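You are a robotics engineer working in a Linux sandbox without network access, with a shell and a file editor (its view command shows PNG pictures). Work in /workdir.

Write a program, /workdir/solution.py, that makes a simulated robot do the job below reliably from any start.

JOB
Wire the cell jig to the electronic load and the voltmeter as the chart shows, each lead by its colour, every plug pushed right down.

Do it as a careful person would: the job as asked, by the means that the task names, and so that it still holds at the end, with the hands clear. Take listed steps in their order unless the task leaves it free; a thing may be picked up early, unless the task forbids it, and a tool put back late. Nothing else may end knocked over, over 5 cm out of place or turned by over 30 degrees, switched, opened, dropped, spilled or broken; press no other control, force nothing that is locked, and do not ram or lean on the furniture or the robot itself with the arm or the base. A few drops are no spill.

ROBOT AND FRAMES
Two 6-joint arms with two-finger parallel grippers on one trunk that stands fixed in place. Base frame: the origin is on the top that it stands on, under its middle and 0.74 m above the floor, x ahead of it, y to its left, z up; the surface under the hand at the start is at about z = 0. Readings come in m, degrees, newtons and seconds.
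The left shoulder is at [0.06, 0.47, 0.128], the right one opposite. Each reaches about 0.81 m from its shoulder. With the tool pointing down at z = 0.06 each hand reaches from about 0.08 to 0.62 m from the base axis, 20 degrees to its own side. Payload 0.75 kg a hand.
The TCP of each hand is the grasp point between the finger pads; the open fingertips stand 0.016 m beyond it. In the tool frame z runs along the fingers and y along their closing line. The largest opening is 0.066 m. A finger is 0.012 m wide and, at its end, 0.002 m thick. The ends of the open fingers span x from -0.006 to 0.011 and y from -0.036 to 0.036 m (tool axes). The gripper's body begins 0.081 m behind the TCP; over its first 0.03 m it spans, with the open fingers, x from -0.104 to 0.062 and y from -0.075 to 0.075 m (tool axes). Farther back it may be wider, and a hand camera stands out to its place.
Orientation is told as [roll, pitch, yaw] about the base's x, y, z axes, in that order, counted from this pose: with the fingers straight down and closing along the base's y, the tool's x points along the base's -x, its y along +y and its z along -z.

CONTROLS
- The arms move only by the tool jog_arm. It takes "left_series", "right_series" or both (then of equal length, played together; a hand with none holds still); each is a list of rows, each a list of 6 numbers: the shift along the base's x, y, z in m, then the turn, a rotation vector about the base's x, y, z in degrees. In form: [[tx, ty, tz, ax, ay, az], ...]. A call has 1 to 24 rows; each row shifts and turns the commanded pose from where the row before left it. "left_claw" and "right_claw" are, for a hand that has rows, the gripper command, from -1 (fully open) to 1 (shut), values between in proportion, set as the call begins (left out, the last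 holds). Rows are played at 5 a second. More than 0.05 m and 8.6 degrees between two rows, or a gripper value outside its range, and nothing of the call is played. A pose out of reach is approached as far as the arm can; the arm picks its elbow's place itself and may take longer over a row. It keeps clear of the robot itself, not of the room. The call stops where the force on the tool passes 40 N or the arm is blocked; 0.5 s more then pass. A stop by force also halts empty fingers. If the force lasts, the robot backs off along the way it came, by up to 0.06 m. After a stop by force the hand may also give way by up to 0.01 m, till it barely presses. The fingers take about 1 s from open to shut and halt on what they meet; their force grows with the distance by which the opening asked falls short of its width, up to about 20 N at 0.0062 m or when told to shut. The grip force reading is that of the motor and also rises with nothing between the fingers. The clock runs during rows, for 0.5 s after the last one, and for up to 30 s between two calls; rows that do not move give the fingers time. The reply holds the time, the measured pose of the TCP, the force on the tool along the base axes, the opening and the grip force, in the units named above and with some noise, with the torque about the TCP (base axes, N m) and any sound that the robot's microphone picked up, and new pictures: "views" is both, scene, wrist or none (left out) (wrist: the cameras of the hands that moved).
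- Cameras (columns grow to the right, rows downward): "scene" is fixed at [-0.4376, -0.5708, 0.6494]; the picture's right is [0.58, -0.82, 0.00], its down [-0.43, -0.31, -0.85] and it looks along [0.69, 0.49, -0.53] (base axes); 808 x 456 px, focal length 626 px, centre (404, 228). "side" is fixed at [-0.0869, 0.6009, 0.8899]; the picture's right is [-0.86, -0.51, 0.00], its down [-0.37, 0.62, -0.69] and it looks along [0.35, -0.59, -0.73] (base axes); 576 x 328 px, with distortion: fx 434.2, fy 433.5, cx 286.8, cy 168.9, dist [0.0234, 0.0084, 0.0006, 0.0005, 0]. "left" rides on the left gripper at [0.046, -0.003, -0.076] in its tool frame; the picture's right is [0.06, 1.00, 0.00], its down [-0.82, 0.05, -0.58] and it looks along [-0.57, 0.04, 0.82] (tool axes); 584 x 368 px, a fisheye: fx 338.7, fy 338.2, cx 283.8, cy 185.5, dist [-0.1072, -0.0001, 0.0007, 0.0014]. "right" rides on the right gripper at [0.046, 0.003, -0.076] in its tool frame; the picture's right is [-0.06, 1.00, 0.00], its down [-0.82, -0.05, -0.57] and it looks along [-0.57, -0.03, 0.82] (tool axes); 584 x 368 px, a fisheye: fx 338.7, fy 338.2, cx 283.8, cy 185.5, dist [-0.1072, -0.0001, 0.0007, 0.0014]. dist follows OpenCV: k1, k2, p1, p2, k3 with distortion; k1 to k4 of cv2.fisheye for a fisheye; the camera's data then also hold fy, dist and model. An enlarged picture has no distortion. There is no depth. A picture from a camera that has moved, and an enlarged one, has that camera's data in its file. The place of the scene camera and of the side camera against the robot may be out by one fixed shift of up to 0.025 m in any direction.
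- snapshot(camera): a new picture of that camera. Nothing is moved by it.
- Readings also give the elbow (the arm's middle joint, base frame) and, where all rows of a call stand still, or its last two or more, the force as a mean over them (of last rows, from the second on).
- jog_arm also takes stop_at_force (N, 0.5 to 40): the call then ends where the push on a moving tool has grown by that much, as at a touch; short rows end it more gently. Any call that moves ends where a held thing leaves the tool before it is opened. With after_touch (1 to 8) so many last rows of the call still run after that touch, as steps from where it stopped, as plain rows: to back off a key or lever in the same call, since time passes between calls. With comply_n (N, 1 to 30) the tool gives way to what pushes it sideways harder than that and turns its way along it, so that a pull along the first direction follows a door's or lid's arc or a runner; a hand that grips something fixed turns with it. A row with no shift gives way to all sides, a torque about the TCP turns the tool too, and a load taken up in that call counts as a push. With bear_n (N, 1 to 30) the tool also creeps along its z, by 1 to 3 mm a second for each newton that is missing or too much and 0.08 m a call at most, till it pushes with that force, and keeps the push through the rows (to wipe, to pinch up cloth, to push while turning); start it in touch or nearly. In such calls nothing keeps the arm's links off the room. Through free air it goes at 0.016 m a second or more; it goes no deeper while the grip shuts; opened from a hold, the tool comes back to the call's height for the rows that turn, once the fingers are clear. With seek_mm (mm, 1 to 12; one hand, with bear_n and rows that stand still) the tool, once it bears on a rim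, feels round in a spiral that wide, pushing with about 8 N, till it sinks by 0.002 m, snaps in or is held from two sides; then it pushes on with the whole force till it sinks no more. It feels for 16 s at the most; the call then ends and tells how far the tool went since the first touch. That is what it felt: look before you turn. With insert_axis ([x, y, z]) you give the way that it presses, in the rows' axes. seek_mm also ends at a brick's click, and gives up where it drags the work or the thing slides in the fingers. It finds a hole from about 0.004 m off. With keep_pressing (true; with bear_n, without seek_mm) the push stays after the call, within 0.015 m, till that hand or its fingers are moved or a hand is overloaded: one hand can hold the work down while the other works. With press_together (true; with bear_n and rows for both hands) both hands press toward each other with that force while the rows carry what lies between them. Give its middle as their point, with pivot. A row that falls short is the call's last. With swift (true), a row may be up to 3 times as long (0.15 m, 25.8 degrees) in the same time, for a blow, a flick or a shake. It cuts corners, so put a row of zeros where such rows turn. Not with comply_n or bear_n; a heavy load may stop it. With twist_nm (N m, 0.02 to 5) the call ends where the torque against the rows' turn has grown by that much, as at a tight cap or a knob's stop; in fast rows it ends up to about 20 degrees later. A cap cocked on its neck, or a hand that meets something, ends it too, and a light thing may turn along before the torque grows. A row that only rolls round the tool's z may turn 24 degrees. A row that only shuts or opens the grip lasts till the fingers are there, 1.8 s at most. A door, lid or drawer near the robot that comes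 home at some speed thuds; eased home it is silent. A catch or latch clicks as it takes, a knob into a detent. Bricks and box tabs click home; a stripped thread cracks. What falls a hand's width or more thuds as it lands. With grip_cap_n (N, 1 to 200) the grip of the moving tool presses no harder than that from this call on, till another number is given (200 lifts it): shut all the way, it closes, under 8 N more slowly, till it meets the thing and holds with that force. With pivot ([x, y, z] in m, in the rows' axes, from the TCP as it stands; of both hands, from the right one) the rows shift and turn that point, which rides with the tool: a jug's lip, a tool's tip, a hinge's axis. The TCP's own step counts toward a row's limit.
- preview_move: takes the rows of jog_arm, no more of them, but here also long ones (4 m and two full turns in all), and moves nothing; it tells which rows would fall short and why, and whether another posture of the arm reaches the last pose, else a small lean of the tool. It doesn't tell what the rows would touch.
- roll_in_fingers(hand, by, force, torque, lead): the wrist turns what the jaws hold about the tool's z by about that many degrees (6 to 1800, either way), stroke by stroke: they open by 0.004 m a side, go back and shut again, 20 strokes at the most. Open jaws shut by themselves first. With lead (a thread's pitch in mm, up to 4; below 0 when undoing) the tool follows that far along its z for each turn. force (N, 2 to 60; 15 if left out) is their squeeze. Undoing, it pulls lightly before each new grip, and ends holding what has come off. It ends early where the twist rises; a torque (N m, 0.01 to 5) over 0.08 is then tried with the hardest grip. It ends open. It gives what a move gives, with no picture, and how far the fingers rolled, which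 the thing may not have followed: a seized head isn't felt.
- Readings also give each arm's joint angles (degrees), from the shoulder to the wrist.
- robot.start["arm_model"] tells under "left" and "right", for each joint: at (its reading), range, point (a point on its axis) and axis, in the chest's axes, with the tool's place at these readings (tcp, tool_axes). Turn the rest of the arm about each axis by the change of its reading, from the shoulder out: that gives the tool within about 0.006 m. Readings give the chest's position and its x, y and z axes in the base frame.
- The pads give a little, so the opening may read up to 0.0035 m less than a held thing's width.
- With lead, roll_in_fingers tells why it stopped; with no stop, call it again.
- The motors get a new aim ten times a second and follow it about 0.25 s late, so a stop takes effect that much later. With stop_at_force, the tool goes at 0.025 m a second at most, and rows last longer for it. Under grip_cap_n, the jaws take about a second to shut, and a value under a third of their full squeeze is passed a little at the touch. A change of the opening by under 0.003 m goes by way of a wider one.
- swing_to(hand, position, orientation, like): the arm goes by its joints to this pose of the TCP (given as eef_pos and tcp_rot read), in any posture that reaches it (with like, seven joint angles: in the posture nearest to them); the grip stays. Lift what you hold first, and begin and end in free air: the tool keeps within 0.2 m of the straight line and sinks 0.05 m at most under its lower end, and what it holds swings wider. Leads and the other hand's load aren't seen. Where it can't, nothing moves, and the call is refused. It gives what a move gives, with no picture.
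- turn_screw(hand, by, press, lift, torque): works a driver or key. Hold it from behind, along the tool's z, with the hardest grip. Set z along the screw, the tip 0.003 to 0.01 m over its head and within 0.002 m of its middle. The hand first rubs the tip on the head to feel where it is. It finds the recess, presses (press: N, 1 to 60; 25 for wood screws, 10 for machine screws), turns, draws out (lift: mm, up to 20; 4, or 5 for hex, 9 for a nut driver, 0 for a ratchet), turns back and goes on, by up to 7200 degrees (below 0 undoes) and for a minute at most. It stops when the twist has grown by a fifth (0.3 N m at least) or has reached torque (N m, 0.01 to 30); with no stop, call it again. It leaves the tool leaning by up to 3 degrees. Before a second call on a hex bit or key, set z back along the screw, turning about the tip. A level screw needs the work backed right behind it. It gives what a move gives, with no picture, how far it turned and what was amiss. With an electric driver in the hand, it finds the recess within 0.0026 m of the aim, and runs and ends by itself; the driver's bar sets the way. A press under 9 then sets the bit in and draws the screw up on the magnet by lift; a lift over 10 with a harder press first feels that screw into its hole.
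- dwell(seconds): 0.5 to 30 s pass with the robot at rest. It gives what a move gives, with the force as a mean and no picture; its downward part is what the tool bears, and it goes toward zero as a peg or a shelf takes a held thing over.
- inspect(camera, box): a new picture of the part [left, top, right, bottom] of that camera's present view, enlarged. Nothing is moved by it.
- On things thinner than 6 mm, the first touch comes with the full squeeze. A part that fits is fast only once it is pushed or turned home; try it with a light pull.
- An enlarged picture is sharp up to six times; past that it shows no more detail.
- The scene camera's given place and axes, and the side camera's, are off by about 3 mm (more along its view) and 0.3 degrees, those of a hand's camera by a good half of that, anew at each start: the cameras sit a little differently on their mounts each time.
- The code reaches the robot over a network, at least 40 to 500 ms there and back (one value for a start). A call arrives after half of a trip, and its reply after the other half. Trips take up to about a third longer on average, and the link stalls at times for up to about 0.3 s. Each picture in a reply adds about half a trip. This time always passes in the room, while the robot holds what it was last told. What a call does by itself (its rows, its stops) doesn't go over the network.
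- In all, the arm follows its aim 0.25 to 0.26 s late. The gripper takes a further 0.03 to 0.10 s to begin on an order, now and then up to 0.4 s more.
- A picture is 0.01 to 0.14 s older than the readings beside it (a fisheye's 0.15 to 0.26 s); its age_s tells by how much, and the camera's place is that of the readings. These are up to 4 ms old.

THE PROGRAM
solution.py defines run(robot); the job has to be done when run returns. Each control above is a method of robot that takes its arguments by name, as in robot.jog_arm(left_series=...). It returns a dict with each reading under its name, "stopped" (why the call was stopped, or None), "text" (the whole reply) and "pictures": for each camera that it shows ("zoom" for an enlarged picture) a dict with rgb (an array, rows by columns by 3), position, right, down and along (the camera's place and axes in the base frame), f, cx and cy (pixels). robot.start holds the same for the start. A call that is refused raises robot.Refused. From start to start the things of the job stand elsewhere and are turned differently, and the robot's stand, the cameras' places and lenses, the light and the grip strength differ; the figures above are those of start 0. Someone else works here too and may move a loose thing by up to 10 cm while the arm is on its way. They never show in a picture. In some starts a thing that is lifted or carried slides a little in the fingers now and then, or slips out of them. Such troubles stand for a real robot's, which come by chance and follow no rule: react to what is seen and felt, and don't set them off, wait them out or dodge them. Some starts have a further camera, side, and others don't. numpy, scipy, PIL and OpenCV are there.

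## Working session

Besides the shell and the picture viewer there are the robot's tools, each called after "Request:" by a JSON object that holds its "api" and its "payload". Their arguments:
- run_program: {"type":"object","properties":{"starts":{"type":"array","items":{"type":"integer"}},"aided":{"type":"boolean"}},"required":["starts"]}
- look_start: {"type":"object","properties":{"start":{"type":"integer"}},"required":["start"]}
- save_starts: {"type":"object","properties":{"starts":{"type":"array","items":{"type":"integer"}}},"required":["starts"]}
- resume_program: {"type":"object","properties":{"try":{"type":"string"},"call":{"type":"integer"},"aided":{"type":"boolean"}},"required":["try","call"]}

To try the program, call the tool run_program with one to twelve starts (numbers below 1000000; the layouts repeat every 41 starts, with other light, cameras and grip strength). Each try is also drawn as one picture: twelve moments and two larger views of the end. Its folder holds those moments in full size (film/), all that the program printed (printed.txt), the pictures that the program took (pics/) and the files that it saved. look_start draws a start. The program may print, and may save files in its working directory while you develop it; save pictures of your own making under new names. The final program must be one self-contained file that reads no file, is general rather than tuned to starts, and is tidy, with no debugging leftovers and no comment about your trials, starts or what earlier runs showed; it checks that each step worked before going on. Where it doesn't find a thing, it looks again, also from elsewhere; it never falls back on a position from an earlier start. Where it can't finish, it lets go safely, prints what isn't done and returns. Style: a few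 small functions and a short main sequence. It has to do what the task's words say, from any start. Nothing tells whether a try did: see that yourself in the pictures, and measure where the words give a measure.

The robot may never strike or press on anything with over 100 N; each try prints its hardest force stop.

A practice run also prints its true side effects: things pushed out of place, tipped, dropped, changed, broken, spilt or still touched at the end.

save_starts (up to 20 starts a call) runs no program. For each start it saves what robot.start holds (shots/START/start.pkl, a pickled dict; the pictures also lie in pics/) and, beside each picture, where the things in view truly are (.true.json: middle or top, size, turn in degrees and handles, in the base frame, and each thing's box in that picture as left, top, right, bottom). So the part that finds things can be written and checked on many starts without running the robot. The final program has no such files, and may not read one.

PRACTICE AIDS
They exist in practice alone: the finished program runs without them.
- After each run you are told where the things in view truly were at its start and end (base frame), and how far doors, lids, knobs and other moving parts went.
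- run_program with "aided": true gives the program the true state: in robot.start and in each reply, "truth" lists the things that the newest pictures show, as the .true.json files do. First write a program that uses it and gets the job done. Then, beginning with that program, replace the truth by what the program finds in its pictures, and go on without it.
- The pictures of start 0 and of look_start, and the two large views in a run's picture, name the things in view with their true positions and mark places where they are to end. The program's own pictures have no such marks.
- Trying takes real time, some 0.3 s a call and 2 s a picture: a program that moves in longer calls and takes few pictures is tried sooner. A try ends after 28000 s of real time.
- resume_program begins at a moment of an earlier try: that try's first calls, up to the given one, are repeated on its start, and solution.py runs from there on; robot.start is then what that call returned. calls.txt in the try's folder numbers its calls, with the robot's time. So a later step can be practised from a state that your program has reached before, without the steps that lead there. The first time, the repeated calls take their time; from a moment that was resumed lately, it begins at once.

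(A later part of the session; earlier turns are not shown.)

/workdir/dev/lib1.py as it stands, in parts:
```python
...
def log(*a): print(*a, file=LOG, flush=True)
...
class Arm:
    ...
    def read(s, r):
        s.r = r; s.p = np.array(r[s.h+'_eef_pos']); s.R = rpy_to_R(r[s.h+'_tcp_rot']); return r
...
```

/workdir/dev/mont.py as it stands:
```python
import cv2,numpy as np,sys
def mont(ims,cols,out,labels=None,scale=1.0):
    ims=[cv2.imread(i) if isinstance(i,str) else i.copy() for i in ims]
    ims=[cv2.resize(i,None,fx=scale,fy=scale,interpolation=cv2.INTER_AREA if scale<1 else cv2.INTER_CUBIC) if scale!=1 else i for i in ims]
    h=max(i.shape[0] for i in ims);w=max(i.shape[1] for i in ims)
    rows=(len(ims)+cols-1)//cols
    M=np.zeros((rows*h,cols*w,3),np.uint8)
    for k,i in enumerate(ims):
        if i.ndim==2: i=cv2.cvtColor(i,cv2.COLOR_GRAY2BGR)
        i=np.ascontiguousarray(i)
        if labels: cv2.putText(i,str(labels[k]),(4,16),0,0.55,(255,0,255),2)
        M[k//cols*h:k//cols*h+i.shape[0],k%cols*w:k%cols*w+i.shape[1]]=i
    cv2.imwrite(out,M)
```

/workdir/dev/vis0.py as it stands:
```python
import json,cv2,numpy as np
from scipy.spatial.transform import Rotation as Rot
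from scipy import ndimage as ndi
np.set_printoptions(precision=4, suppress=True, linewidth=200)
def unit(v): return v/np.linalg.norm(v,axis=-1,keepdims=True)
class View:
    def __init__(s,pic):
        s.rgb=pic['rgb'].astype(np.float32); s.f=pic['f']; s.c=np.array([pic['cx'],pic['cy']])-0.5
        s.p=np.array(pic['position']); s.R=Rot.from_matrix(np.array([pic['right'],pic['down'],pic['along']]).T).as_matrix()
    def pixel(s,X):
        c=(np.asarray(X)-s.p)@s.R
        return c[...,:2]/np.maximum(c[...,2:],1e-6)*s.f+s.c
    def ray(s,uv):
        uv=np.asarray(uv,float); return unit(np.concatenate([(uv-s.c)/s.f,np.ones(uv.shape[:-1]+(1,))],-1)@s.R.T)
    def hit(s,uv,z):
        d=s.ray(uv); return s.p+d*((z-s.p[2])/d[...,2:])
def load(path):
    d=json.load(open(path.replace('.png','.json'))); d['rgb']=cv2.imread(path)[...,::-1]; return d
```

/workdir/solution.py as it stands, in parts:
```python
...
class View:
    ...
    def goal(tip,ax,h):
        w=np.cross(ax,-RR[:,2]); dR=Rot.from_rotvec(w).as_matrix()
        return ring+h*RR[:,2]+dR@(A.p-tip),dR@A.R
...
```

View /workdir/dev/v/a.png

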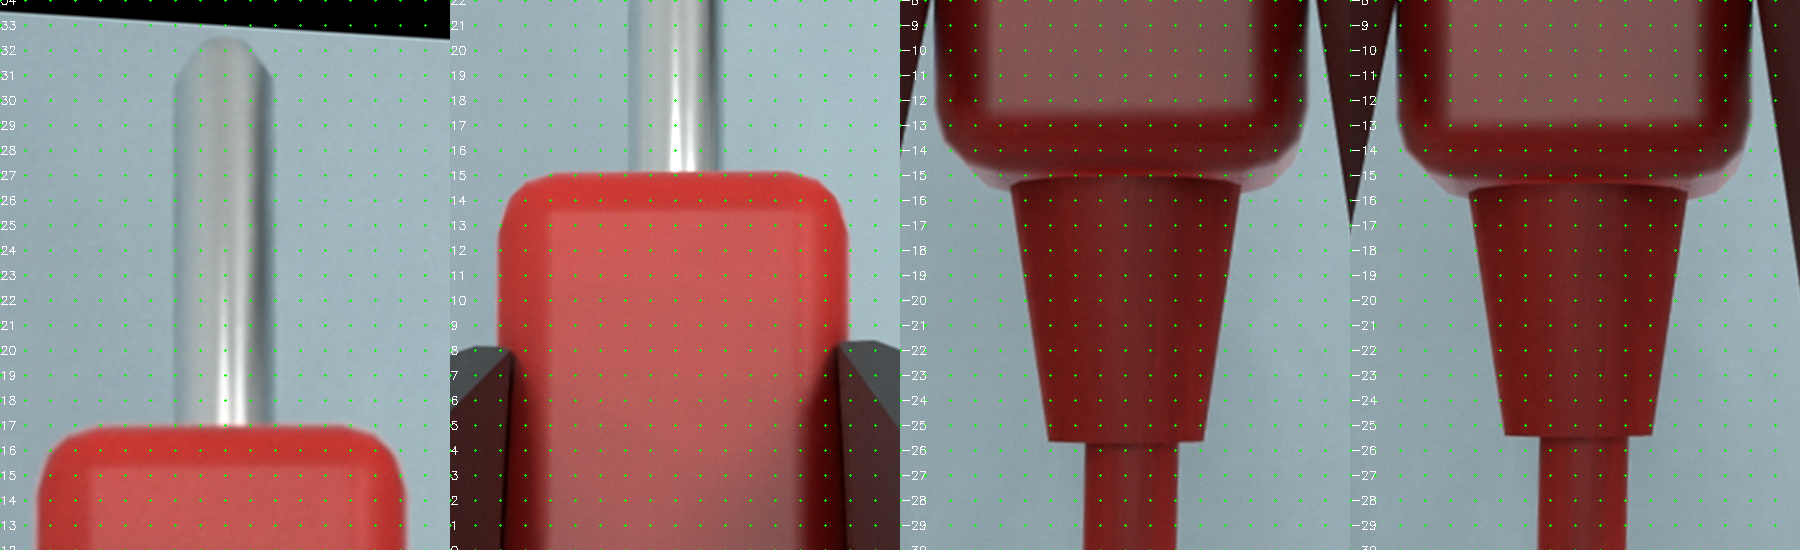

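```bash
cd /workdir/dev; cat > fit1.py <<'E'
from vis0 import *
D=dict(L=0.030,W=0.014,r=0.0025,tip=0.032,end=0.0253,b0=0.0047,b1=0.0031,pr=0.002,tr=0.0016)
RING=0.0096
def tone(rgb,colour):
    r,g,b=np.moveaxis(np.log(rgb+8),-1,0)
    if colour=='red': return r-g-0.5*np.maximum(g-b,0)
    if colour=='yellow': return g-b-2*np.maximum(r-g-0.2,0)
    if colour=='blue': return b-(r+g)/2
    return -np.maximum(np.maximum(r,g),b)
def ring_outline(e):
    a=np.linspace(0,2*np.pi,90,endpoint=False)
    out=np.c_[np.cos(a),np.sin(a),0*a]
    X=RING*out; n=unit(np.cross(np.cross([0,0,1],out),e-X))
    return X,n,np.zeros(90,bool)
def plug_outline(e):
    r=D['r']; Z=np.array([0,0,1.])
    C=np.array([[x,y,z] for x in(-1,1) for y in(-1,1) for z in(-1,1)])*(np.array([D['W'],D['W'],D['L']])/2-r)
    w=unit(-e); side=unit(np.cross(Z,e)); v=np.cross(side,w); d=C-e
    hull=cv2.convexHull((np.c_[d@side,d@v]/(d@w)[:,None]).astype(np.float32),returnPoints=False)[:,0]
    A=C[hull]; B=np.roll(A,-1,0); N=unit(np.cross(A-e,B-e)); N*=np.sign(N@e)[:,None]
    S=[]
    for a,b,n,n2 in zip(A,B,N,np.roll(N,-1,0)):
        k=int(np.linalg.norm(np.cross(b-a,w))/0.0008)
        S+=[(a+t*(b-a)+r*n,n,0) for t in (np.arange(k)+.5)/max(k,1)]
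        k=int(np.linalg.norm(n2-n)*3)
        S+=[(b+r*m,m,0) for m in (unit(n+t*(n2-n)) for t in (np.arange(k)+.5)/max(k,1))]
    S=[s for s in S if abs(s[0]@side)>(0.005 if s[1][2]<0 else 0.0022)]
    for s in(-side,side):
        a=-Z*D['L']/2+s*D['b0']; b=-Z*D['end']+s*D['b1']
        n=unit(np.cross(a-e,b-e)); n*=np.sign(n@s)
        S+=[(a+t*(b-a),n,0) for t in np.linspace(.3,.85,5)]
        for y in(.0024,.00255,.0027):
            x=-Z*D['end']+s*y+unit(e*[1,1,0])*np.sqrt(D['b1']**2-y*y)*np.sign(e[2]+D['end']); S.append((x,unit(np.cross(side,e-x)),0))
        S+=[(Z*z+s*D['pr'],s,1) for z in np.linspace(.021,.029,5)]
    c=Z*(D['tip']-D['tr']); up=unit(np.cross(side,c-e))
    for a in np.linspace(-.8,.8,9):
        n=np.cos(a)*up+np.sin(a)*side; S.append((c+D['tr']*n,n,1))
    X,M,metal=map(np.array,zip(*S))
    return X,M,metal>0
def edges(view,X,N,metal,colour,reach):
    uv=view.pixel(X); nc=N@view.R; scale=view.f/(((X-view.p)@view.R[:,2])*np.linalg.norm(nc[:,:2],axis=1)); n2=unit(nc[:,:2])
    k=int(max(2.5,reach*np.median(scale))*2); s=np.arange(-k-6,k+7)/2
    P=(uv[:,None]+s[None,:,None]*n2[:,None]).astype(np.float32)
    t=np.c_[-n2[:,1],n2[:,0]].astype(np.float32)[:,None]
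    prof=sum(cv2.remap(view.rgb,*np.moveaxis(P+j*t,-1,0),cv2.INTER_CUBIC,borderMode=cv2.BORDER_REPLICATE) for j in(-1,0,1)).clip(0)/3
    T=tone(prof,colour); drop=T[:,:-12]-T[:,12:]; drop[metal]=.4
    G=np.linalg.norm(ndi.gaussian_filter1d(prof,2,axis=1,order=1),axis=2)[:,6:-6]
    score=G/(prof.mean(2)[:,6:-6]+20)*np.clip(drop,0,.4)*np.exp(-.5*(s[6:-6]/(k/2))**2)
    peak=(G>=np.roll(G,1,1))&(G>np.roll(G,-1,1)); peak[:,[0,-1]]=False
    j=np.argmax(score*peak,1).clip(1,2*k-1); i=np.arange(len(j))
    a,b,c=G[i,j-1],G[i,j],G[i,j+1]; off=s[6:-6][j]+0.25*(a-c)/np.minimum(a-2*b+c,-1e-6)
    outside=prof[i,j+12].max(1)
    h,w=view.rgb.shape[:2]
    ok=(drop[i,j]>0.15)&peak[i,j]&(b>1)&(outside>0.4*np.percentile(outside,80)+12)&(uv>3).all(1)&(uv<[w-4,h-4]).all(1)
    return off*ok/scale,ok,uv+(off*ok)[:,None]*n2,scale
def fit(view,outline,colour,p,R,reaches=(.003,.002,.001,.0005,0,0),slack=0.1,dbg=None):
    R0=R.copy()
    for reach in reaches:
        X,N,metal=outline((view.p-p)@R); X=p+X@R.T; N=N@R.T; d,ok,uv,scale=edges(view,X,N,metal,colour,reach)
        J=np.c_[N,np.cross(X-p,N)]; sig=max(reach/4,0.5/np.median(scale),0.00008); w=ok*1.0
        w0=Rot.from_matrix(R0@R.T).as_rotvec(); Pm=np.diag([1/.02**2]*3+[1/slack**2]*3)
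        for _ in range(5):
            H=J.T@(J*w[:,None])/sig**2/4+Pm
            x=np.linalg.solve(H,J.T@(d*w)/sig**2/4+Pm@np.r_[0,0,0,w0]); res=d-J@x; w=ok/(1+(res/sig)**2)
        p=p+x[:3]; R=Rot.from_rotvec(x[3:]).as_matrix()@R
    if dbg is not None:
        for q,o,e in zip(uv,ok,res*scale): cv2.circle(dbg,tuple(np.round(q*16).astype(int).tolist()),16,(0,255,0) if o and abs(e)<.7 else (255,0,255) if o else (255,255,0),-1,cv2.LINE_AA,4)
    return p,R,np.mean(w),np.linalg.inv(H),(res)[ok]
E
cat > cal1.py <<'E'
import fit1,glob
from fit1 import *
pc=np.array([-0.24,-14.7,101.5])/1000; Rc=Rot.from_euler('ZXZ',[-2.75,86.5,-91.4],degrees=True).as_matrix()
F=['../runs/005_start1/pics/%s_zoom.png'%n for n in('036','042','047','049')]+['../runs/006_start1/pics/052_zoom.png']+sorted(glob.glob('../runs/007_start1/pics/*zoom.png'))[:2]
V=[View(load(f)) for f in F]
P0=[np.array([4,-13,123.3])/1000,np.array([3.5,-14.2,102.8])/1000]+[pc]*9
def cost(pr=False):
    c=0
    for v,p0 in zip(V,P0):
        p,R,q,C,res=fit(v,plug_outline,'red',v.p+v.R@p0,v.R@Rc,reaches=(.002,.001,.0005,0,0))
        c+=np.mean(np.log1p((res/5e-5)**2))
        if pr: print((p-v.p)@v.R*1000,Rot.from_matrix(v.R.T@R).as_euler('ZXZ',degrees=True),R[2,2]*57,q,np.sqrt(np.diag(C))[3:]*57)
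    return c
print(cost(True))
for it in range(3):
  for k in ['r','L','end','tip','b0','b1','pr','tr']:
    x=D[k]; cs=[]; ds=np.array([-2,-1,0,1,2])*(1e-4 if k in('r','tr','end','tip','L') else 4e-5)
    for d in ds: D[k]=x+d; cs.append(cost())
    D[k]=x+ds[np.argmin(cs)]
  print({k:round(v*1000,2) for k,v in D.items()},min(cs))
cost(True)
E
python3 cal1.py
```

```text
[  3.6879 -12.7423 121.4062] [  1.4997  86.2187 -89.3197] -0.751908036162513 0.7316813469526752 [0.8052 0.4428 0.1523]
[  3.2973 -14.3814 102.7307] [  1.5828  87.3559 -86.8897] 0.17760961192840893 0.6580767194324182 [0.6618 0.4869 0.1393]
[ -0.3288 -14.736  101.6466] [ -3.0503  86.6839 -90.6229] -0.35316764489425373 0.3491909601095242 [0.5327 0.9619 0.1321]
[ -0.2754 -14.5513 101.0436] [ -2.8933  87.6811 -91.3892] 1.6192647689423487 0.49094925721733795 [0.4831 0.7611 0.103 ]
[ -0.2623 -14.518  100.7571] [ -2.8837  87.2799 -91.5096] 1.1802713473221733 0.4851295054512067 [0.4084 0.6575 0.0856]
[ -0.1671 -14.6191 100.8809] [ -3.1415  87.8437 -93.8815] -56.97808754337044 0.4259961693101028 [0.2505 0.3306 0.6354]
[ -0.2124 -14.6373 100.8884] [ -3.2152  89.1255 -92.2605] -56.464555252614524 0.37332492017859864 [0.3138 0.4082 0.7774]
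6.456322540067726
{'L': np.float64(30.0), 'W': 14.0, 'r': np.float64(2.6), 'tip': np.float64(31.8), 'end': np.float64(25.5), 'b0': np.float64(4.62), 'b1': np.float64(3.1), 'pr': np.float64(1.96), 'tr': np.float64(1.7)} 5.320141275878592
{'L': np.float64(30.1), 'W': 14.0, 'r': np.float64(2.6), 'tip': np.float64(31.6), 'end': np.float64(25.5), 'b0': np.float64(4.62), 'b1': np.float64(3.1), 'pr': np.float64(1.96), 'tr': np.float64(1.7)} 5.099885589871942
{'L': np.float64(30.1), 'W': 14.0, 'r': np.float64(2.6), 'tip': np.float64(31.6), 'end': np.float64(25.5), 'b0': np.float64(4.62), 'b1': np.float64(3.1), 'pr': np.float64(1.96), 'tr': np.float64(1.7)} 5.099885589871942
[  3.9276 -12.8818 122.1834] [  1.3899  86.4435 -91.3086] -0.5243400307533749 0.8117971391643681 [0.6947 0.8003 0.1282]
[  3.2625 -14.0255 101.6408] [  1.602   87.6881 -87.5753] 0.5072324689661779 0.6424904297616043 [0.742  0.5206 0.1393]
[ -0.3339 -14.7025 101.5713] [ -3.0378  88.0082 -90.5815] 0.9630492027934122 0.3710586604442387 [0.5352 0.9821 0.1335]
[ -0.2646 -14.6617 101.36  ] [ -2.9118  89.2514 -91.4496] 3.180093180764288 0.5288466990337145 [0.4933 0.7985 0.1105]
[ -0.2609 -14.6478 101.1387] [ -2.9178  88.8442 -91.4411] 2.735667701258863 0.5264416671081127 [0.4047 0.6433 0.0877]
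[ -0.2271 -14.7542 101.2721] [ -3.1332  89.4413 -92.8064] -56.927821705909004 0.46770070394897456 [0.2615 0.3339 0.7358]
[ -0.1974 -14.7668 101.2731] [ -3.1365  89.4162 -93.6637] -56.42886244946763 0.3799012627600774 [0.3236 0.3778 0.787 ]
```

```bash
cd /workdir/dev; python3 - <<'E'
s=open('fit1.py').read()
s=s.replace("Pm=np.diag([1/.02**2]*3+[1/slack**2]*3)","Pm=np.diag([1/.02**2]*3+[1/slack**2]*3); Pm[3:,3:]+=lock*np.outer(R0[:,1],R0[:,1])").replace("dbg=None):","dbg=None,lock=0):")
open('fit1.py','w').write(s)
s=open('cal1.py').read()
s=s.replace("[-2.75,86.5,-91.4]","[-2.95,84.6,-91.6]").replace("for v,p0 in zip(V,P0):","for i,(v,p0) in enumerate(zip(V,P0)):").replace(".0005,0,0))",".0005,0,0),lock=1e8*(i>2))").replace("print(cost(True))","D.update(tip=.0323,end=.0255,r=.0026,b0=.0046)")
open('cal1.py','w').write(s)
E
python3 cal1.py
```

```text
{'L': np.float64(30.2), 'W': 14.0, 'r': np.float64(2.5), 'tip': np.float64(32.2), 'end': np.float64(25.5), 'b0': np.float64(4.52), 'b1': np.float64(3.06), 'pr': np.float64(2.0), 'tr': np.float64(1.6)} 5.151406205538617
{'L': np.float64(30.2), 'W': 14.0, 'r': np.float64(2.3), 'tip': np.float64(32.2), 'end': np.float64(25.5), 'b0': np.float64(4.56), 'b1': np.float64(3.06), 'pr': np.float64(2.0), 'tr': np.float64(1.6)} 5.042415177991541
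{'L': np.float64(30.2), 'W': 14.0, 'r': np.float64(2.3), 'tip': np.float64(32.2), 'end': np.float64(25.5), 'b0': np.float64(4.56), 'b1': np.float64(3.06), 'pr': np.float64(2.0), 'tr': np.float64(1.6)} 5.042415177991541
[  3.9374 -12.8122 122.6262] [  1.4344  84.9909 -91.3058] -1.969744182643749 0.7743207341730198 [0.662  0.7911 0.1304]
[  3.3289 -14.5744 103.8856] [  1.5959  87.5541 -86.0049] 0.374227997943979 0.6598377682980217 [0.6438 0.4941 0.1302]
[ -0.3899 -14.7465 102.2444] [ -3.0495  86.9625 -89.6399] -0.07620531948213069 0.3207179515393268 [0.5421 0.9747 0.1427]
[ -0.2682 -14.5872 101.5912] [ -2.888   84.6017 -91.4788] -1.4438361173033691 0.5052944680046487 [0.0064 0.7004 0.0984]
[ -0.2645 -14.5672 101.3393] [ -2.8928  84.6016 -91.5302] -1.4839190735434085 0.48413637288150807 [0.0063 0.5846 0.08  ]
[ -0.2357 -14.6776 101.553 ] [ -3.1393  84.5938 -92.2134] -56.94402880809357 0.4695065476932362 [0.0689 0.0547 0.5637]
[ -0.2378 -14.6792 101.682 ] [ -3.2187  84.5912 -92.1089] -56.71053413024343 0.47557835342644056 [0.0849 0.0629 0.5786]
```

```bash
cd /workdir; cat > src/a_head.py <<'E'
"""Wire the cell jig to the electronic load and the voltmeter with four banana leads.

A lying plug is taken with the hand leaning back, so that a quarter turn stands it upright.
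The hand camera then measures plug and socket ring together and steers the pin into the hole.
"""
import itertools
from dataclasses import dataclass

import cv2
import numpy as np
from scipy import ndimage
from scipy.spatial.transform import Rotation

UP = np.array([0.0, 0.0, 1.0])
TOOL_DOWN = np.diag([-1.0, 1.0, -1.0])


# ---------------------------------------------------------------- geometry

def unit(v):
    return v / np.linalg.norm(v, axis=-1, keepdims=True)


def about(axis, degrees):
    """Rotation matrix about the x, y or z axis."""
    i, j = {"x": (1, 2), "y": (2, 0), "z": (0, 1)}[axis]
    c, s = np.cos(np.radians(degrees)), np.sin(np.radians(degrees))
    m = np.eye(3)
    m[i, i], m[i, j], m[j, i], m[j, j] = c, -s, s, c
    return m


def turn_between(a, b):
    """Rotation vector in degrees that takes the axes a to the axes b."""
    return Rotation.from_matrix(b @ a.T).as_rotvec(degrees=True)


def swing(a, b):
    """The smallest rotation that takes the direction a to the direction b."""
    return Rotation.align_vectors([b], [a])[0].as_matrix()


def heading(v):
    return np.degrees(np.arctan2(v[1], v[0]))


def tool_axes(azimuth, pitch):
    """Fingers toward the azimuth, `pitch` degrees below level: 90 is down, more leans back."""
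    return about("z", azimuth) @ about("y", pitch - 90) @ TOOL_DOWN


@dataclass
class Pose:
    p: np.ndarray
    R: np.ndarray

    def __matmul__(self, other):
        return Pose(self.p + self.R @ other.p, self.R @ other.R)

    def inverse(self):
        return Pose(-self.p @ self.R, self.R.T)

    def shifted(self, shift):
        return Pose(self.p + shift, self.R)

    def to_base(self, points):
        return self.p + np.asarray(points) @ self.R.T

    def to_local(self, points):
        return (np.asarray(points) - self.p) @ self.R


class Setback(Exception):
    """A step did not work out."""


E
cat > src/b_arm.py <<'E'
# ---------------------------------------------------------------- arms

UPPER_ARM, UPPER_ARM_LEAN, FOREARM, HAND = 0.3059, 11.23, 0.3, 0.1997
WRIST_TO_TOOL = about("y", 90)
JOINT_LOW = np.array([-172, -100, 18, -172, -102, -173])
JOINT_HIGH = np.array([172, 68, 160, 172, 123, 173])
FULL_OPENING = 0.066


class Arm:
    """One arm: its readings, the pose it was last told (`aim`) and its moves."""

    def __init__(self, robot, name):
        self.robot, self.name = robot, name
        self.side = 1 if name == "left" else -1
        self.shoulder = np.add(robot.start["chest position"], robot.start["arm_model"][name]["point"][1])
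        self.read(robot.start)
        self.aim = self.pose

    def read(self, reply):
        turn = Rotation.from_euler("xyz", reply[self.name + "_tcp_rot"], degrees=True)
        self.pose = Pose(np.array(reply[self.name + "_eef_pos"]), turn.as_matrix() @ TOOL_DOWN)
        self.joints = np.delete(reply[self.name + "_joint angles"], 2)
        self.joints[[0, 3, 5]] *= -self.side
        self.width = reply[self.name + "_width"]
        self.force = np.array(reply[self.name + "_force"])
        self.heard = str(reply.get("heard", ""))

    @staticmethod
    def axes_at(q):
        return (about("z", q[0]) @ about("y", q[1] + q[2] - 90) @ about("x", q[3])
                @ about("y", q[4]) @ about("x", q[5]) @ WRIST_TO_TOOL)

    def solve(self, pose):
        """Joint angles for a pose of the TCP, or None where it is out of reach."""
        wrist = pose.p - HAND * pose.R[:, 2] - self.shoulder
        span = np.linalg.norm(wrist)
        if not 0.1 < span < UPPER_ARM + FOREARM:
            return None
        rise = np.degrees(np.arcsin(wrist[2] / span))
        upper, fore = (np.degrees(np.arccos((span ** 2 + a ** 2 - b ** 2) / (2 * span * a)))
                       for a, b in ((UPPER_ARM, FOREARM), (FOREARM, UPPER_ARM)))
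        waist, shoulder = heading(wrist), 90 - rise - upper - UPPER_ARM_LEAN
        rest = (about("z", waist) @ about("y", fore - rise)).T @ pose.R @ WRIST_TO_TOOL.T
        hand = np.arctan2(rest[1, 0], -rest[2, 0]), np.arccos(rest[0, 0]), np.arctan2(rest[0, 1], rest[0, 2])
        q = np.r_[waist, shoulder, fore - rise + 90 - shoulder, np.degrees(hand)]
        return q if np.all((q > JOINT_LOW) & (q < JOINT_HIGH)) else None

    def play(self, poses, opening=None):
        """Lead the aim through the poses. False where the arm was stopped or fell short."""
        claw = {} if opening is None else {self.name + "_claw": 1 - 2 * opening / FULL_OPENING}
        for first in range(0, len(poses), 24):
            part = poses[first:first + 24]
            rows = [np.r_[b.p - a.p, turn_between(a.R, b.R)].tolist() for a, b in zip([self.aim] + part, part)]
            reply = self.robot.jog_arm(**{self.name + "_series": rows}, **claw)
            self.read(reply)
            self.aim = part[-1]
            if reply["stopped"] or np.linalg.norm(self.aim.p - self.pose.p) > 0.035:
                self.aim = self.pose
                return False
        return True

    def line(self, start, goal, step):
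        """Poses along a straight line. A wide turn goes the way that the joints can follow."""
        turn = turn_between(start.R, goal.R)
        q0, q1 = self.solve(start), self.solve(goal)
        by_joints = np.linalg.norm(turn) > 25 and q0 is not None and q1 is not None
        count = max(1, int(np.ceil(np.linalg.norm(goal.p - start.p) / step)))
        while True:
            poses = [Pose(start.p + t * (goal.p - start.p),
                          self.axes_at(q0 + t * (q1 - q0)) if by_joints
                          else Rotation.from_rotvec(t * turn, degrees=True).as_matrix() @ start.R)
                     for t in np.arange(1, count + 1) / count]
            if all(np.linalg.norm(turn_between(a.R, b.R)) < 8.4 for a, b in zip([start] + poses, poses)):
                return poses
            count += 1

    def move(self, *goals, step=0.04, opening=None):
        legs = zip((self.aim,) + goals, goals)
        return self.play([pose for a, b in legs for pose in self.line(a, b, step)], opening)

    def corrected(self, goal):
        """The aim that brings the tool to the goal if it keeps trailing as it does now."""
        return Pose(goal.p + self.aim.p - self.pose.p, goal.R @ self.pose.R.T @ self.aim.R)

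    def grip(self, opening):
        self.play([self.aim], opening)

    def look(self, box):
        return View(self.robot.inspect(camera=self.name, box=list(box))["pictures"]["zoom"])


E
cat src/a_head.py src/b_arm.py > solution.py; cat >> solution.py <<'E'
def View(p): return p
def run(robot):
    import json
    f=open('log.txt','w')
    A=[Arm(robot,'left'),Arm(robot,'right')]
    look=lambda a,x,y:Pose(np.array([x,y,0.34]),tool_axes(0,106))
    for a in sorted(A,key=lambda a:-a.side*a.pose.p[1]):
        g=look(a,0.17,a.side*0.24); ok=a.move(g); print(ok,a.solve(g),a.joints,file=f)
    for a in A:
        a.look([100,0,468,368])
        g=look(a,0.17,a.side*0.10); ok=a.move(g); print(ok,a.solve(g),a.joints,file=f)
        a.look([100,0,468,368])
        a.move(look(a,0.17,a.side*0.24))
    f.close()
E
```

```text
(no output)
```

Request:
{"api": "run_program", "payload": {"starts": [0,4,6,9,14,23,26,39], "aided": true}}

```text
start 0: the program ran to its end; ended at 15 s after 10 calls; force stops 0; side effects: none; picture: runs/008_start0/film.png
truly, at the start (base frame, m): red test lead middle [0.198, -0.003, 0.004]; red banana plug middle [0.243, 0.216, 0.007], turned -69.0 degrees; red banana plug middle [0.14, -0.218, 0.007], turned 117.0 degrees; black test lead middle [0.235, -0.12, 0.003]; black banana plug middle [0.235, 0.103, 0.007], turned -178.0 degrees; black banana plug middle [0.235, -0.344, 0.007], turned -119.0 degrees; yellow test lead middle [0.126, -0.009, 0.003]; yellow banana plug middle [0.167, 0.21, 0.007], turned -108.0 degrees; yellow banana plug middle [0.085, -0.229, 0.007], turned -109.0 degrees; blue test lead middle [0.178, -0.166, 0.003]; blue banana plug middle [0.194, 0.043, 0.007], turned 154.0 degrees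; blue banana plug middle [0.166, -0.379, 0.007], turned 152.0 degrees; red clock module middle [0.345, 0.413, 0.016], turned 90.0 degrees; monitor board leaflet middle [0.517, 0.605, 0.133], turned -90.0 degrees; blue relay middle [0.283, 0.413, 0.024], turned -90.0 degrees; bench voltmeter middle [0.342, -0.34, 0.02], turned -90.0 degrees
truly, at the end (base frame, m): red test lead middle [0.198, -0.003, 0.004]; red banana plug middle [0.243, 0.216, 0.007], turned -69.0 degrees; red banana plug middle [0.14, -0.218, 0.007], turned 117.0 degrees; black test lead middle [0.235, -0.12, 0.003]; black banana plug middle [0.235, 0.103, 0.007], turned -178.0 degrees; black banana plug middle [0.235, -0.344, 0.007], turned -119.0 degrees; yellow test lead middle [0.126, -0.009, 0.003]; yellow banana plug middle [0.167, 0.21, 0.007], turned -108.0 degrees; yellow banana plug middle [0.085, -0.229, 0.007], turned -109.0 degrees; blue test lead middle [0.178, -0.166, 0.003]; blue banana plug middle [0.194, 0.043, 0.007], turned 154.0 degrees; blue banana plug middle [0.166, -0.379, 0.007], turned 152.0 degrees; green terminal plug middle [0.225, 0.333, 0.019], turned -90.0 degrees; cell sensing card middle [0.283, 0.333, 0.026], turned -90.0 degrees; silver knob middle [0.16, 0.373, 0.014], turned 90.0 degrees; cell sensing card middle [0.345, 0.333, 0.026], turned 90.0 degrees

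start 4: the program ran to its end; ended at 11 s after 10 calls; force stops 0; side effects: none; picture: runs/008_start4/film.png
truly, at the start (base frame, m): red test lead middle [0.14, 0.025, 0.003]; red banana plug middle [0.2, 0.24, 0.007], turned -122.0 degrees; red banana plug middle [0.062, -0.183, 0.007], turned -129.0 degrees; black test lead middle [0.235, -0.086, 0.003]; black banana plug middle [0.227, 0.137, 0.007], turned -95.0 degrees; black banana plug middle [0.243, -0.309, 0.007], turned -96.0 degrees; yellow test lead middle [0.071, -0.115, 0.003]; yellow banana plug middle [0.022, 0.103, 0.007], turned -81.0 degrees; yellow banana plug middle [0.119, -0.333, 0.007], turned -86.0 degrees; blue test lead middle [0.183, -0.138, 0.003]; blue banana plug middle [0.174, 0.085, 0.007], turned -95.0 degrees; blue banana plug middle [0.193, -0.362, 0.007], turned -94.0 degrees; cell test jig middle [0.342, -0.075, 0.029], turned -90.0 degrees; electronic load middle [0.335, 0.153, 0.023], turned -88.0 degrees; bench voltmeter middle [0.34, -0.273, 0.02], turned -89.0 degrees; wiring chart middle [0.524, -0.075, 0.133], turned -90.0 degrees
truly, at the end (base frame, m): red test lead middle [0.14, 0.025, 0.003]; red banana plug middle [0.2, 0.24, 0.007], turned -122.0 degrees; red banana plug middle [0.062, -0.183, 0.007], turned -129.0 degrees; black test lead middle [0.235, -0.086, 0.003]; black banana plug middle [0.227, 0.137, 0.007], turned -95.0 degrees; black banana plug middle [0.243, -0.309, 0.007], turned -96.0 degrees; yellow test lead middle [0.071, -0.115, 0.003]; yellow banana plug middle [0.022, 0.103, 0.007], turned -81.0 degrees; yellow banana plug middle [0.119, -0.333, 0.007], turned -86.0 degrees; blue test lead middle [0.183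, -0.138, 0.003]; blue banana plug middle [0.174, 0.085, 0.007], turned -95.0 degrees; blue banana plug middle [0.193, -0.362, 0.007], turned -94.0 degrees; green terminal plug middle [0.225, 0.383, 0.019], turned -90.0 degrees; cell sensing card middle [0.283, 0.383, 0.026], turned -90.0 degrees; bench voltmeter middle [0.34, -0.273, 0.02], turned -89.0 degrees; electronic load middle [0.335, 0.153, 0.023], turned -88.0 degrees

start 6: the program ran to its end; ended at 10 s after 10 calls; force stops 0; side effects: none; picture: runs/008_start6/film.png
truly, at the start (base frame, m): red test lead middle [0.261, 0.17, 0.003]; red banana plug middle [0.284, 0.392, 0.007], turned -103.0 degrees; red banana plug middle [0.238, -0.053, 0.007], turned -103.0 degrees; black test lead middle [0.3, 0.069, 0.003]; black banana plug middle [0.259, 0.287, 0.007], turned 140.0 degrees; black banana plug middle [0.34, -0.15, 0.007], turned 143.0 degrees; yellow test lead middle [0.183, -0.051, 0.003]; yellow banana plug middle [0.224, 0.169, 0.007], turned -108.0 degrees; yellow banana plug middle [0.142, -0.271, 0.007], turned -109.0 degrees; blue test lead middle [0.301, -0.026, 0.004]; blue banana plug middle [0.337, 0.187, 0.007], turned 103.0 degrees; blue banana plug middle [0.325, -0.245, 0.007], turned -46.0 degrees; bench voltmeter middle [0.435, -0.197, 0.02], turned -89.0 degrees; cell test jig middle [0.442, 0.025, 0.029], turned -90.0 degrees; electronic load middle [0.445, 0.22, 0.023], turned -91.0 degrees; wiring chart middle [0.627, -0.011, 0.133], turned -90.0 degrees
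truly, at the end (base frame, m): red test lead middle [0.261, 0.17, 0.003]; red banana plug middle [0.284, 0.392, 0.007], turned -103.0 degrees; red banana plug middle [0.238, -0.053, 0.007], turned -103.0 degrees; black test lead middle [0.3, 0.069, 0.003]; black banana plug middle [0.259, 0.287, 0.007], turned 140.0 degrees; black banana plug middle [0.34, -0.15, 0.007], turned 143.0 degrees; yellow test lead middle [0.183, -0.051, 0.003]; yellow banana plug middle [0.224, 0.169, 0.007], turned -108.0 degrees; yellow banana plug middle [0.142, -0.271, 0.007], turned -109.0 degrees; blue test lead middle [0.301, -0.026, 0.004]; blue banana plug middle [0.337, 0.187, 0.007], turned 103.0 degrees; blue banana plug middle [0.325, -0.245, 0.007], turned -46.0 degrees; bench voltmeter middle [0.435, -0.197, 0.02], turned -89.0 degrees; electronic load middle [0.445, 0.22, 0.023], turned -91.0 degrees; green terminal plug middle [0.325, 0.483, 0.019], turned -90.0 degrees; silver knob middle [0.26, 0.523, 0.014], turned 90.0 degrees

start 9: the program ran to its end; ended at 11 s after 10 calls; force stops 0; side effects: none; picture: runs/008_start9/film.png
truly, at the start (base frame, m): red test lead middle [0.166, 0.096, 0.003]; red banana plug middle [0.167, 0.32, 0.007], turned -98.0 degrees; red banana plug middle [0.165, -0.127, 0.007], turned -99.0 degrees; black test lead middle [0.234, 0.02, 0.003]; black banana plug middle [0.253, 0.242, 0.007], turned -126.0 degrees; black banana plug middle [0.232, -0.203, 0.007], turned -103.0 degrees; yellow test lead middle [0.106, 0.03, 0.003]; yellow banana plug middle [0.115, 0.253, 0.007], turned -99.0 degrees; yellow banana plug middle [0.098, -0.194, 0.007], turned -101.0 degrees; blue test lead middle [0.215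, 0.137, 0.003]; blue banana plug middle [0.234, 0.36, 0.007], turned -106.0 degrees; blue banana plug middle [0.197, -0.086, 0.007], turned -105.0 degrees; bench voltmeter middle [0.34, -0.167, 0.02], turned -96.0 degrees; electronic load middle [0.33, 0.242, 0.023], turned -93.0 degrees; cell test jig middle [0.342, 0.025, 0.029], turned -90.0 degrees; wiring chart middle [0.532, 0.053, 0.133], turned -90.0 degrees
truly, at the end (base frame, m): red test lead middle [0.166, 0.096, 0.003]; red banana plug middle [0.167, 0.32, 0.007], turned -98.0 degrees; red banana plug middle [0.165, -0.127, 0.007], turned -99.0 degrees; black test lead middle [0.234, 0.02, 0.003]; black banana plug middle [0.253, 0.242, 0.007], turned -126.0 degrees; black banana plug middle [0.232, -0.203, 0.007], turned -103.0 degrees; yellow test lead middle [0.106, 0.03, 0.003]; yellow banana plug middle [0.115, 0.253, 0.007], turned -99.0 degrees; yellow banana plug middle [0.098, -0.194, 0.007], turned -101.0 degrees; blue test lead middle [0.215, 0.137, 0.003]; blue banana plug middle [0.234, 0.36, 0.007], turned -106.0 degrees; blue banana plug middle [0.197, -0.086, 0.007], turned -105.0 degrees; electronic load middle [0.33, 0.242, 0.023], turned -93.0 degrees; bench voltmeter middle [0.34, -0.167, 0.02], turned -96.0 degrees; green terminal plug middle [0.225, 0.483, 0.019], turned -90.0 degrees; cell sensing card middle [0.283, 0.483, 0.026], turned -90.0 degrees

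start 14: the program ran to its end; ended at 12 s after 10 calls; force stops 0; side effects: none; picture: runs/008_start14/film.png
truly, at the start (base frame, m): red test lead middle [0.151, 0.145, 0.003]; red banana plug middle [0.154, 0.368, 0.007], turned -98.0 degrees; red banana plug middle [0.149, -0.079, 0.007], turned -99.0 degrees; black test lead middle [0.242, 0.194, 0.003]; black banana plug middle [0.233, 0.417, 0.007], turned -95.0 degrees; black banana plug middle [0.25, -0.029, 0.007], turned -96.0 degrees; yellow test lead middle [0.073, 0.07, 0.003]; yellow banana plug middle [0.101, 0.292, 0.007], turned -105.0 degrees; yellow banana plug middle [0.045, -0.152, 0.007], turned -106.0 degrees; blue test lead middle [0.204, 0.152, 0.003]; blue banana plug middle [0.2, 0.375, 0.007], turned -96.0 degrees; blue banana plug middle [0.208, -0.072, 0.007], turned -97.0 degrees; cell test jig middle [0.342, 0.075, 0.029], turned -90.0 degrees; electronic load middle [0.343, 0.274, 0.023], turned -92.0 degrees; bench voltmeter middle [0.334, -0.143, 0.02], turned -99.0 degrees; wiring chart middle [0.531, 0.094, 0.133], turned -91.0 degrees
truly, at the end (base frame, m): red test lead middle [0.151, 0.145, 0.003]; red banana plug middle [0.154, 0.368, 0.007], turned -98.0 degrees; red banana plug middle [0.149, -0.079, 0.007], turned -99.0 degrees; black test lead middle [0.242, 0.194, 0.003]; black banana plug middle [0.233, 0.417, 0.007], turned -95.0 degrees; black banana plug middle [0.25, -0.029, 0.007], turned -96.0 degrees; yellow test lead middle [0.073, 0.07, 0.003]; yellow banana plug middle [0.101, 0.292, 0.007], turned -105.0 degrees; yellow banana plug middle [0.045, -0.152, 0.007], turned -106.0 degrees; blue test lead middle [0.204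, 0.152, 0.003]; blue banana plug middle [0.2, 0.375, 0.007], turned -96.0 degrees; blue banana plug middle [0.208, -0.072, 0.007], turned -97.0 degrees; electronic load middle [0.343, 0.274, 0.023], turned -92.0 degrees; bench voltmeter middle [0.334, -0.143, 0.02], turned -99.0 degrees; cell test jig middle [0.342, 0.075, 0.029], turned -90.0 degrees; green terminal plug middle [0.225, 0.533, 0.019], turned -90.0 degrees

start 23: the program ran to its end; ended at 10 s after 10 calls; force stops 0; side effects: none; picture: runs/008_start23/film.png
truly, at the start (base frame, m): red test lead middle [0.252, -0.006, 0.003]; red banana plug middle [0.262, 0.216, 0.007], turned 158.0 degrees; red banana plug middle [0.254, -0.227, 0.007], turned 22.0 degrees; black test lead middle [0.33, -0.188, 0.003]; black banana plug middle [0.329, 0.036, 0.007], turned -97.0 degrees; black banana plug middle [0.331, -0.411, 0.007], turned -98.0 degrees; yellow test lead middle [0.216, -0.196, 0.003]; yellow banana plug middle [0.203, 0.027, 0.007], turned -94.0 degrees; yellow banana plug middle [0.23, -0.419, 0.007], turned -95.0 degrees; blue test lead middle [0.286, -0.11, 0.003]; blue banana plug middle [0.293, 0.113, 0.007], turned -99.0 degrees; blue banana plug middle [0.277, -0.333, 0.007], turned -87.0 degrees; electronic load middle [0.434, 0.083, 0.023], turned -93.0 degrees; cell test jig middle [0.442, -0.125, 0.029], turned -90.0 degrees; bench voltmeter middle [0.431, -0.342, 0.02], turned -82.0 degrees; wiring chart middle [0.628, -0.096, 0.133], turned -89.0 degrees
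truly, at the end (base frame, m): red test lead middle [0.252, -0.006, 0.003]; red banana plug middle [0.262, 0.216, 0.007], turned 158.0 degrees; red banana plug middle [0.254, -0.227, 0.007], turned 22.0 degrees; black test lead middle [0.33, -0.188, 0.003]; black banana plug middle [0.329, 0.036, 0.007], turned -97.0 degrees; black banana plug middle [0.331, -0.411, 0.007], turned -98.0 degrees; yellow test lead middle [0.216, -0.196, 0.003]; yellow banana plug middle [0.203, 0.027, 0.007], turned -94.0 degrees; yellow banana plug middle [0.23, -0.419, 0.007], turned -95.0 degrees; blue test lead middle [0.286, -0.11, 0.003]; blue banana plug middle [0.293, 0.113, 0.007], turned -99.0 degrees; blue banana plug middle [0.277, -0.333, 0.007], turned -87.0 degrees; silver knob middle [0.26, 0.373, 0.014], turned 90.0 degrees; green terminal plug middle [0.325, 0.333, 0.019], turned -90.0 degrees; cell sensing card middle [0.383, 0.333, 0.026], turned -90.0 degrees; yellow blade fuse middle [0.325, 0.413, 0.018], turned -90.0 degrees

start 26: the program ran to its end; ended at 10 s after 10 calls; force stops 0; side effects: none; picture: runs/008_start26/film.png
truly, at the start (base frame, m): red test lead middle [0.308, 0.015, 0.003]; red banana plug middle [0.345, 0.234, 0.007], turned -86.0 degrees; red banana plug middle [0.257, -0.2, 0.007], turned -2.0 degrees; black test lead middle [0.334, -0.07, 0.003]; black banana plug middle [0.327, 0.153, 0.007], turned 81.0 degrees; black banana plug middle [0.335, -0.294, 0.007], turned -94.0 degrees; yellow test lead middle [0.201, -0.107, 0.003]; yellow banana plug middle [0.151, 0.111, 0.007], turned -85.0 degrees; yellow banana plug middle [0.251, -0.325, 0.007], turned -86.0 degrees; blue test lead middle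 [0.296, 0.023, 0.004]; blue banana plug middle [0.291, 0.243, 0.007], turned 160.0 degrees; blue banana plug middle [0.295, -0.198, 0.007], turned -51.0 degrees; electronic load middle [0.441, 0.153, 0.023], turned -92.0 degrees; cell test jig middle [0.442, -0.075, 0.029], turned -90.0 degrees; wiring chart middle [0.627, -0.003, 0.133], turned -91.0 degrees; bench voltmeter middle [0.435, -0.264, 0.02], turned -93.0 degrees
truly, at the end (base frame, m): red test lead middle [0.308, 0.015, 0.003]; red banana plug middle [0.345, 0.234, 0.007], turned -86.0 degrees; red banana plug middle [0.257, -0.2, 0.007], turned -2.0 degrees; black test lead middle [0.334, -0.07, 0.003]; black banana plug middle [0.327, 0.153, 0.007], turned 81.0 degrees; black banana plug middle [0.335, -0.294, 0.007], turned -94.0 degrees; yellow test lead middle [0.201, -0.107, 0.003]; yellow banana plug middle [0.151, 0.111, 0.007], turned -85.0 degrees; yellow banana plug middle [0.251, -0.325, 0.007], turned -86.0 degrees; blue test lead middle [0.296, 0.023, 0.004]; blue banana plug middle [0.291, 0.243, 0.007], turned 160.0 degrees; blue banana plug middle [0.295, -0.198, 0.007], turned -51.0 degrees; green terminal plug middle [0.325, 0.383, 0.019], turned -90.0 degrees; silver knob middle [0.26, 0.423, 0.014], turned 90.0 degrees; cell sensing card middle [0.383, 0.383, 0.026], turned -90.0 degrees; bench voltmeter middle [0.435, -0.264, 0.02], turned -93.0 degrees

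start 39: the program ran to its end; ended at 10 s after 10 calls; force stops 0; side effects: none; picture: runs/008_start39/film.png
truly, at the start (base frame, m): red test lead middle [0.299, 0.059, 0.003]; red banana plug middle [0.346, 0.276, 0.007], turned 110.0 degrees; red banana plug middle [0.247, -0.156, 0.007], turned 82.0 degrees; black test lead middle [0.335, -0.07, 0.003]; black banana plug middle [0.335, 0.153, 0.007], turned -171.0 degrees; black banana plug middle [0.335, -0.293, 0.007], turned -105.0 degrees; yellow test lead middle [0.194, -0.124, 0.003]; yellow banana plug middle [0.223, 0.098, 0.007], turned -105.0 degrees; yellow banana plug middle [0.166, -0.345, 0.007], turned -106.0 degrees; blue test lead middle [0.292, -0.052, 0.004]; blue banana plug middle [0.285, 0.167, 0.007], turned -62.0 degrees; blue banana plug middle [0.298, -0.272, 0.007], turned 178.0 degrees; cell test jig middle [0.442, -0.075, 0.029], turned -90.0 degrees; electronic load middle [0.434, 0.13, 0.023], turned -94.0 degrees; bench voltmeter middle [0.423, -0.296, 0.02], turned -89.0 degrees; wiring chart middle [0.624, -0.075, 0.133], turned -90.0 degrees
truly, at the end (base frame, m): red test lead middle [0.299, 0.059, 0.003]; red banana plug middle [0.346, 0.276, 0.007], turned 110.0 degrees; red banana plug middle [0.247, -0.156, 0.007], turned 82.0 degrees; black test lead middle [0.335, -0.07, 0.003]; black banana plug middle [0.335, 0.153, 0.007], turned -171.0 degrees; black banana plug middle [0.335, -0.293, 0.007], turned -105.0 degrees; yellow test lead middle [0.194, -0.124, 0.003]; yellow banana plug middle [0.223, 0.098, 0.007], turned -105.0 degrees; yellow banana plug middle [0.166, -0.345, 0.007], turned -106.0 degrees; blue test lead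 middle [0.292, -0.052, 0.004]; blue banana plug middle [0.285, 0.167, 0.007], turned -62.0 degrees; blue banana plug middle [0.298, -0.272, 0.007], turned 178.0 degrees; green terminal plug middle [0.325, 0.383, 0.019], turned -90.0 degrees; silver knob middle [0.26, 0.423, 0.014], turned 90.0 degrees; cell sensing card middle [0.383, 0.383, 0.026], turned -90.0 degrees; bench voltmeter middle [0.423, -0.296, 0.02], turned -89.0 degrees
```

```bash
cd /workdir; stat -c '%y %n' runs/008_*/log.txt | cut -c12-19,36-; cat runs/008_start4/log.txt | tr -d '\n' | cut -c1-400; cd dev; python3 -c "
from mont import *
import glob
F=sum([sorted(glob.glob(f'../runs/008_start{s}/pics/*zoom.png')) for s in (4,9,26)],[])
mont(F,4,'v/a.png',scale=0.7)"
```

```text
13:43:24 runs/008_start0/log.txt
13:43:50 runs/008_start14/log.txt
13:43:14 runs/008_start23/log.txt
13:43:44 runs/008_start26/log.txt
13:43:42 runs/008_start39/log.txt
13:43:41 runs/008_start4/log.txt
13:43:13 runs/008_start6/log.txt
13:43:15 runs/008_start9/log.txt
True [ 54.32086728 -11.29313632  82.19338356  14.66239902 117.80425407  60.20007937] [ 54.5 -11.5  82.9  14.  117.3  60.2]True [-54.32086728 -11.29313632  82.19338356 -14.66239902 117.80425407 -60.20007937] [-54.2 -11.1  81.  -14.8 118.1 -60.6]True [-65.94701385  14.8500833   49.61664197 -17.08464686 121.04493334 -74.09997353] [-66.1  15.7  46.9 -17.2 122.4 -75. ]True [ 65.94701385  14.8500833   4
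```

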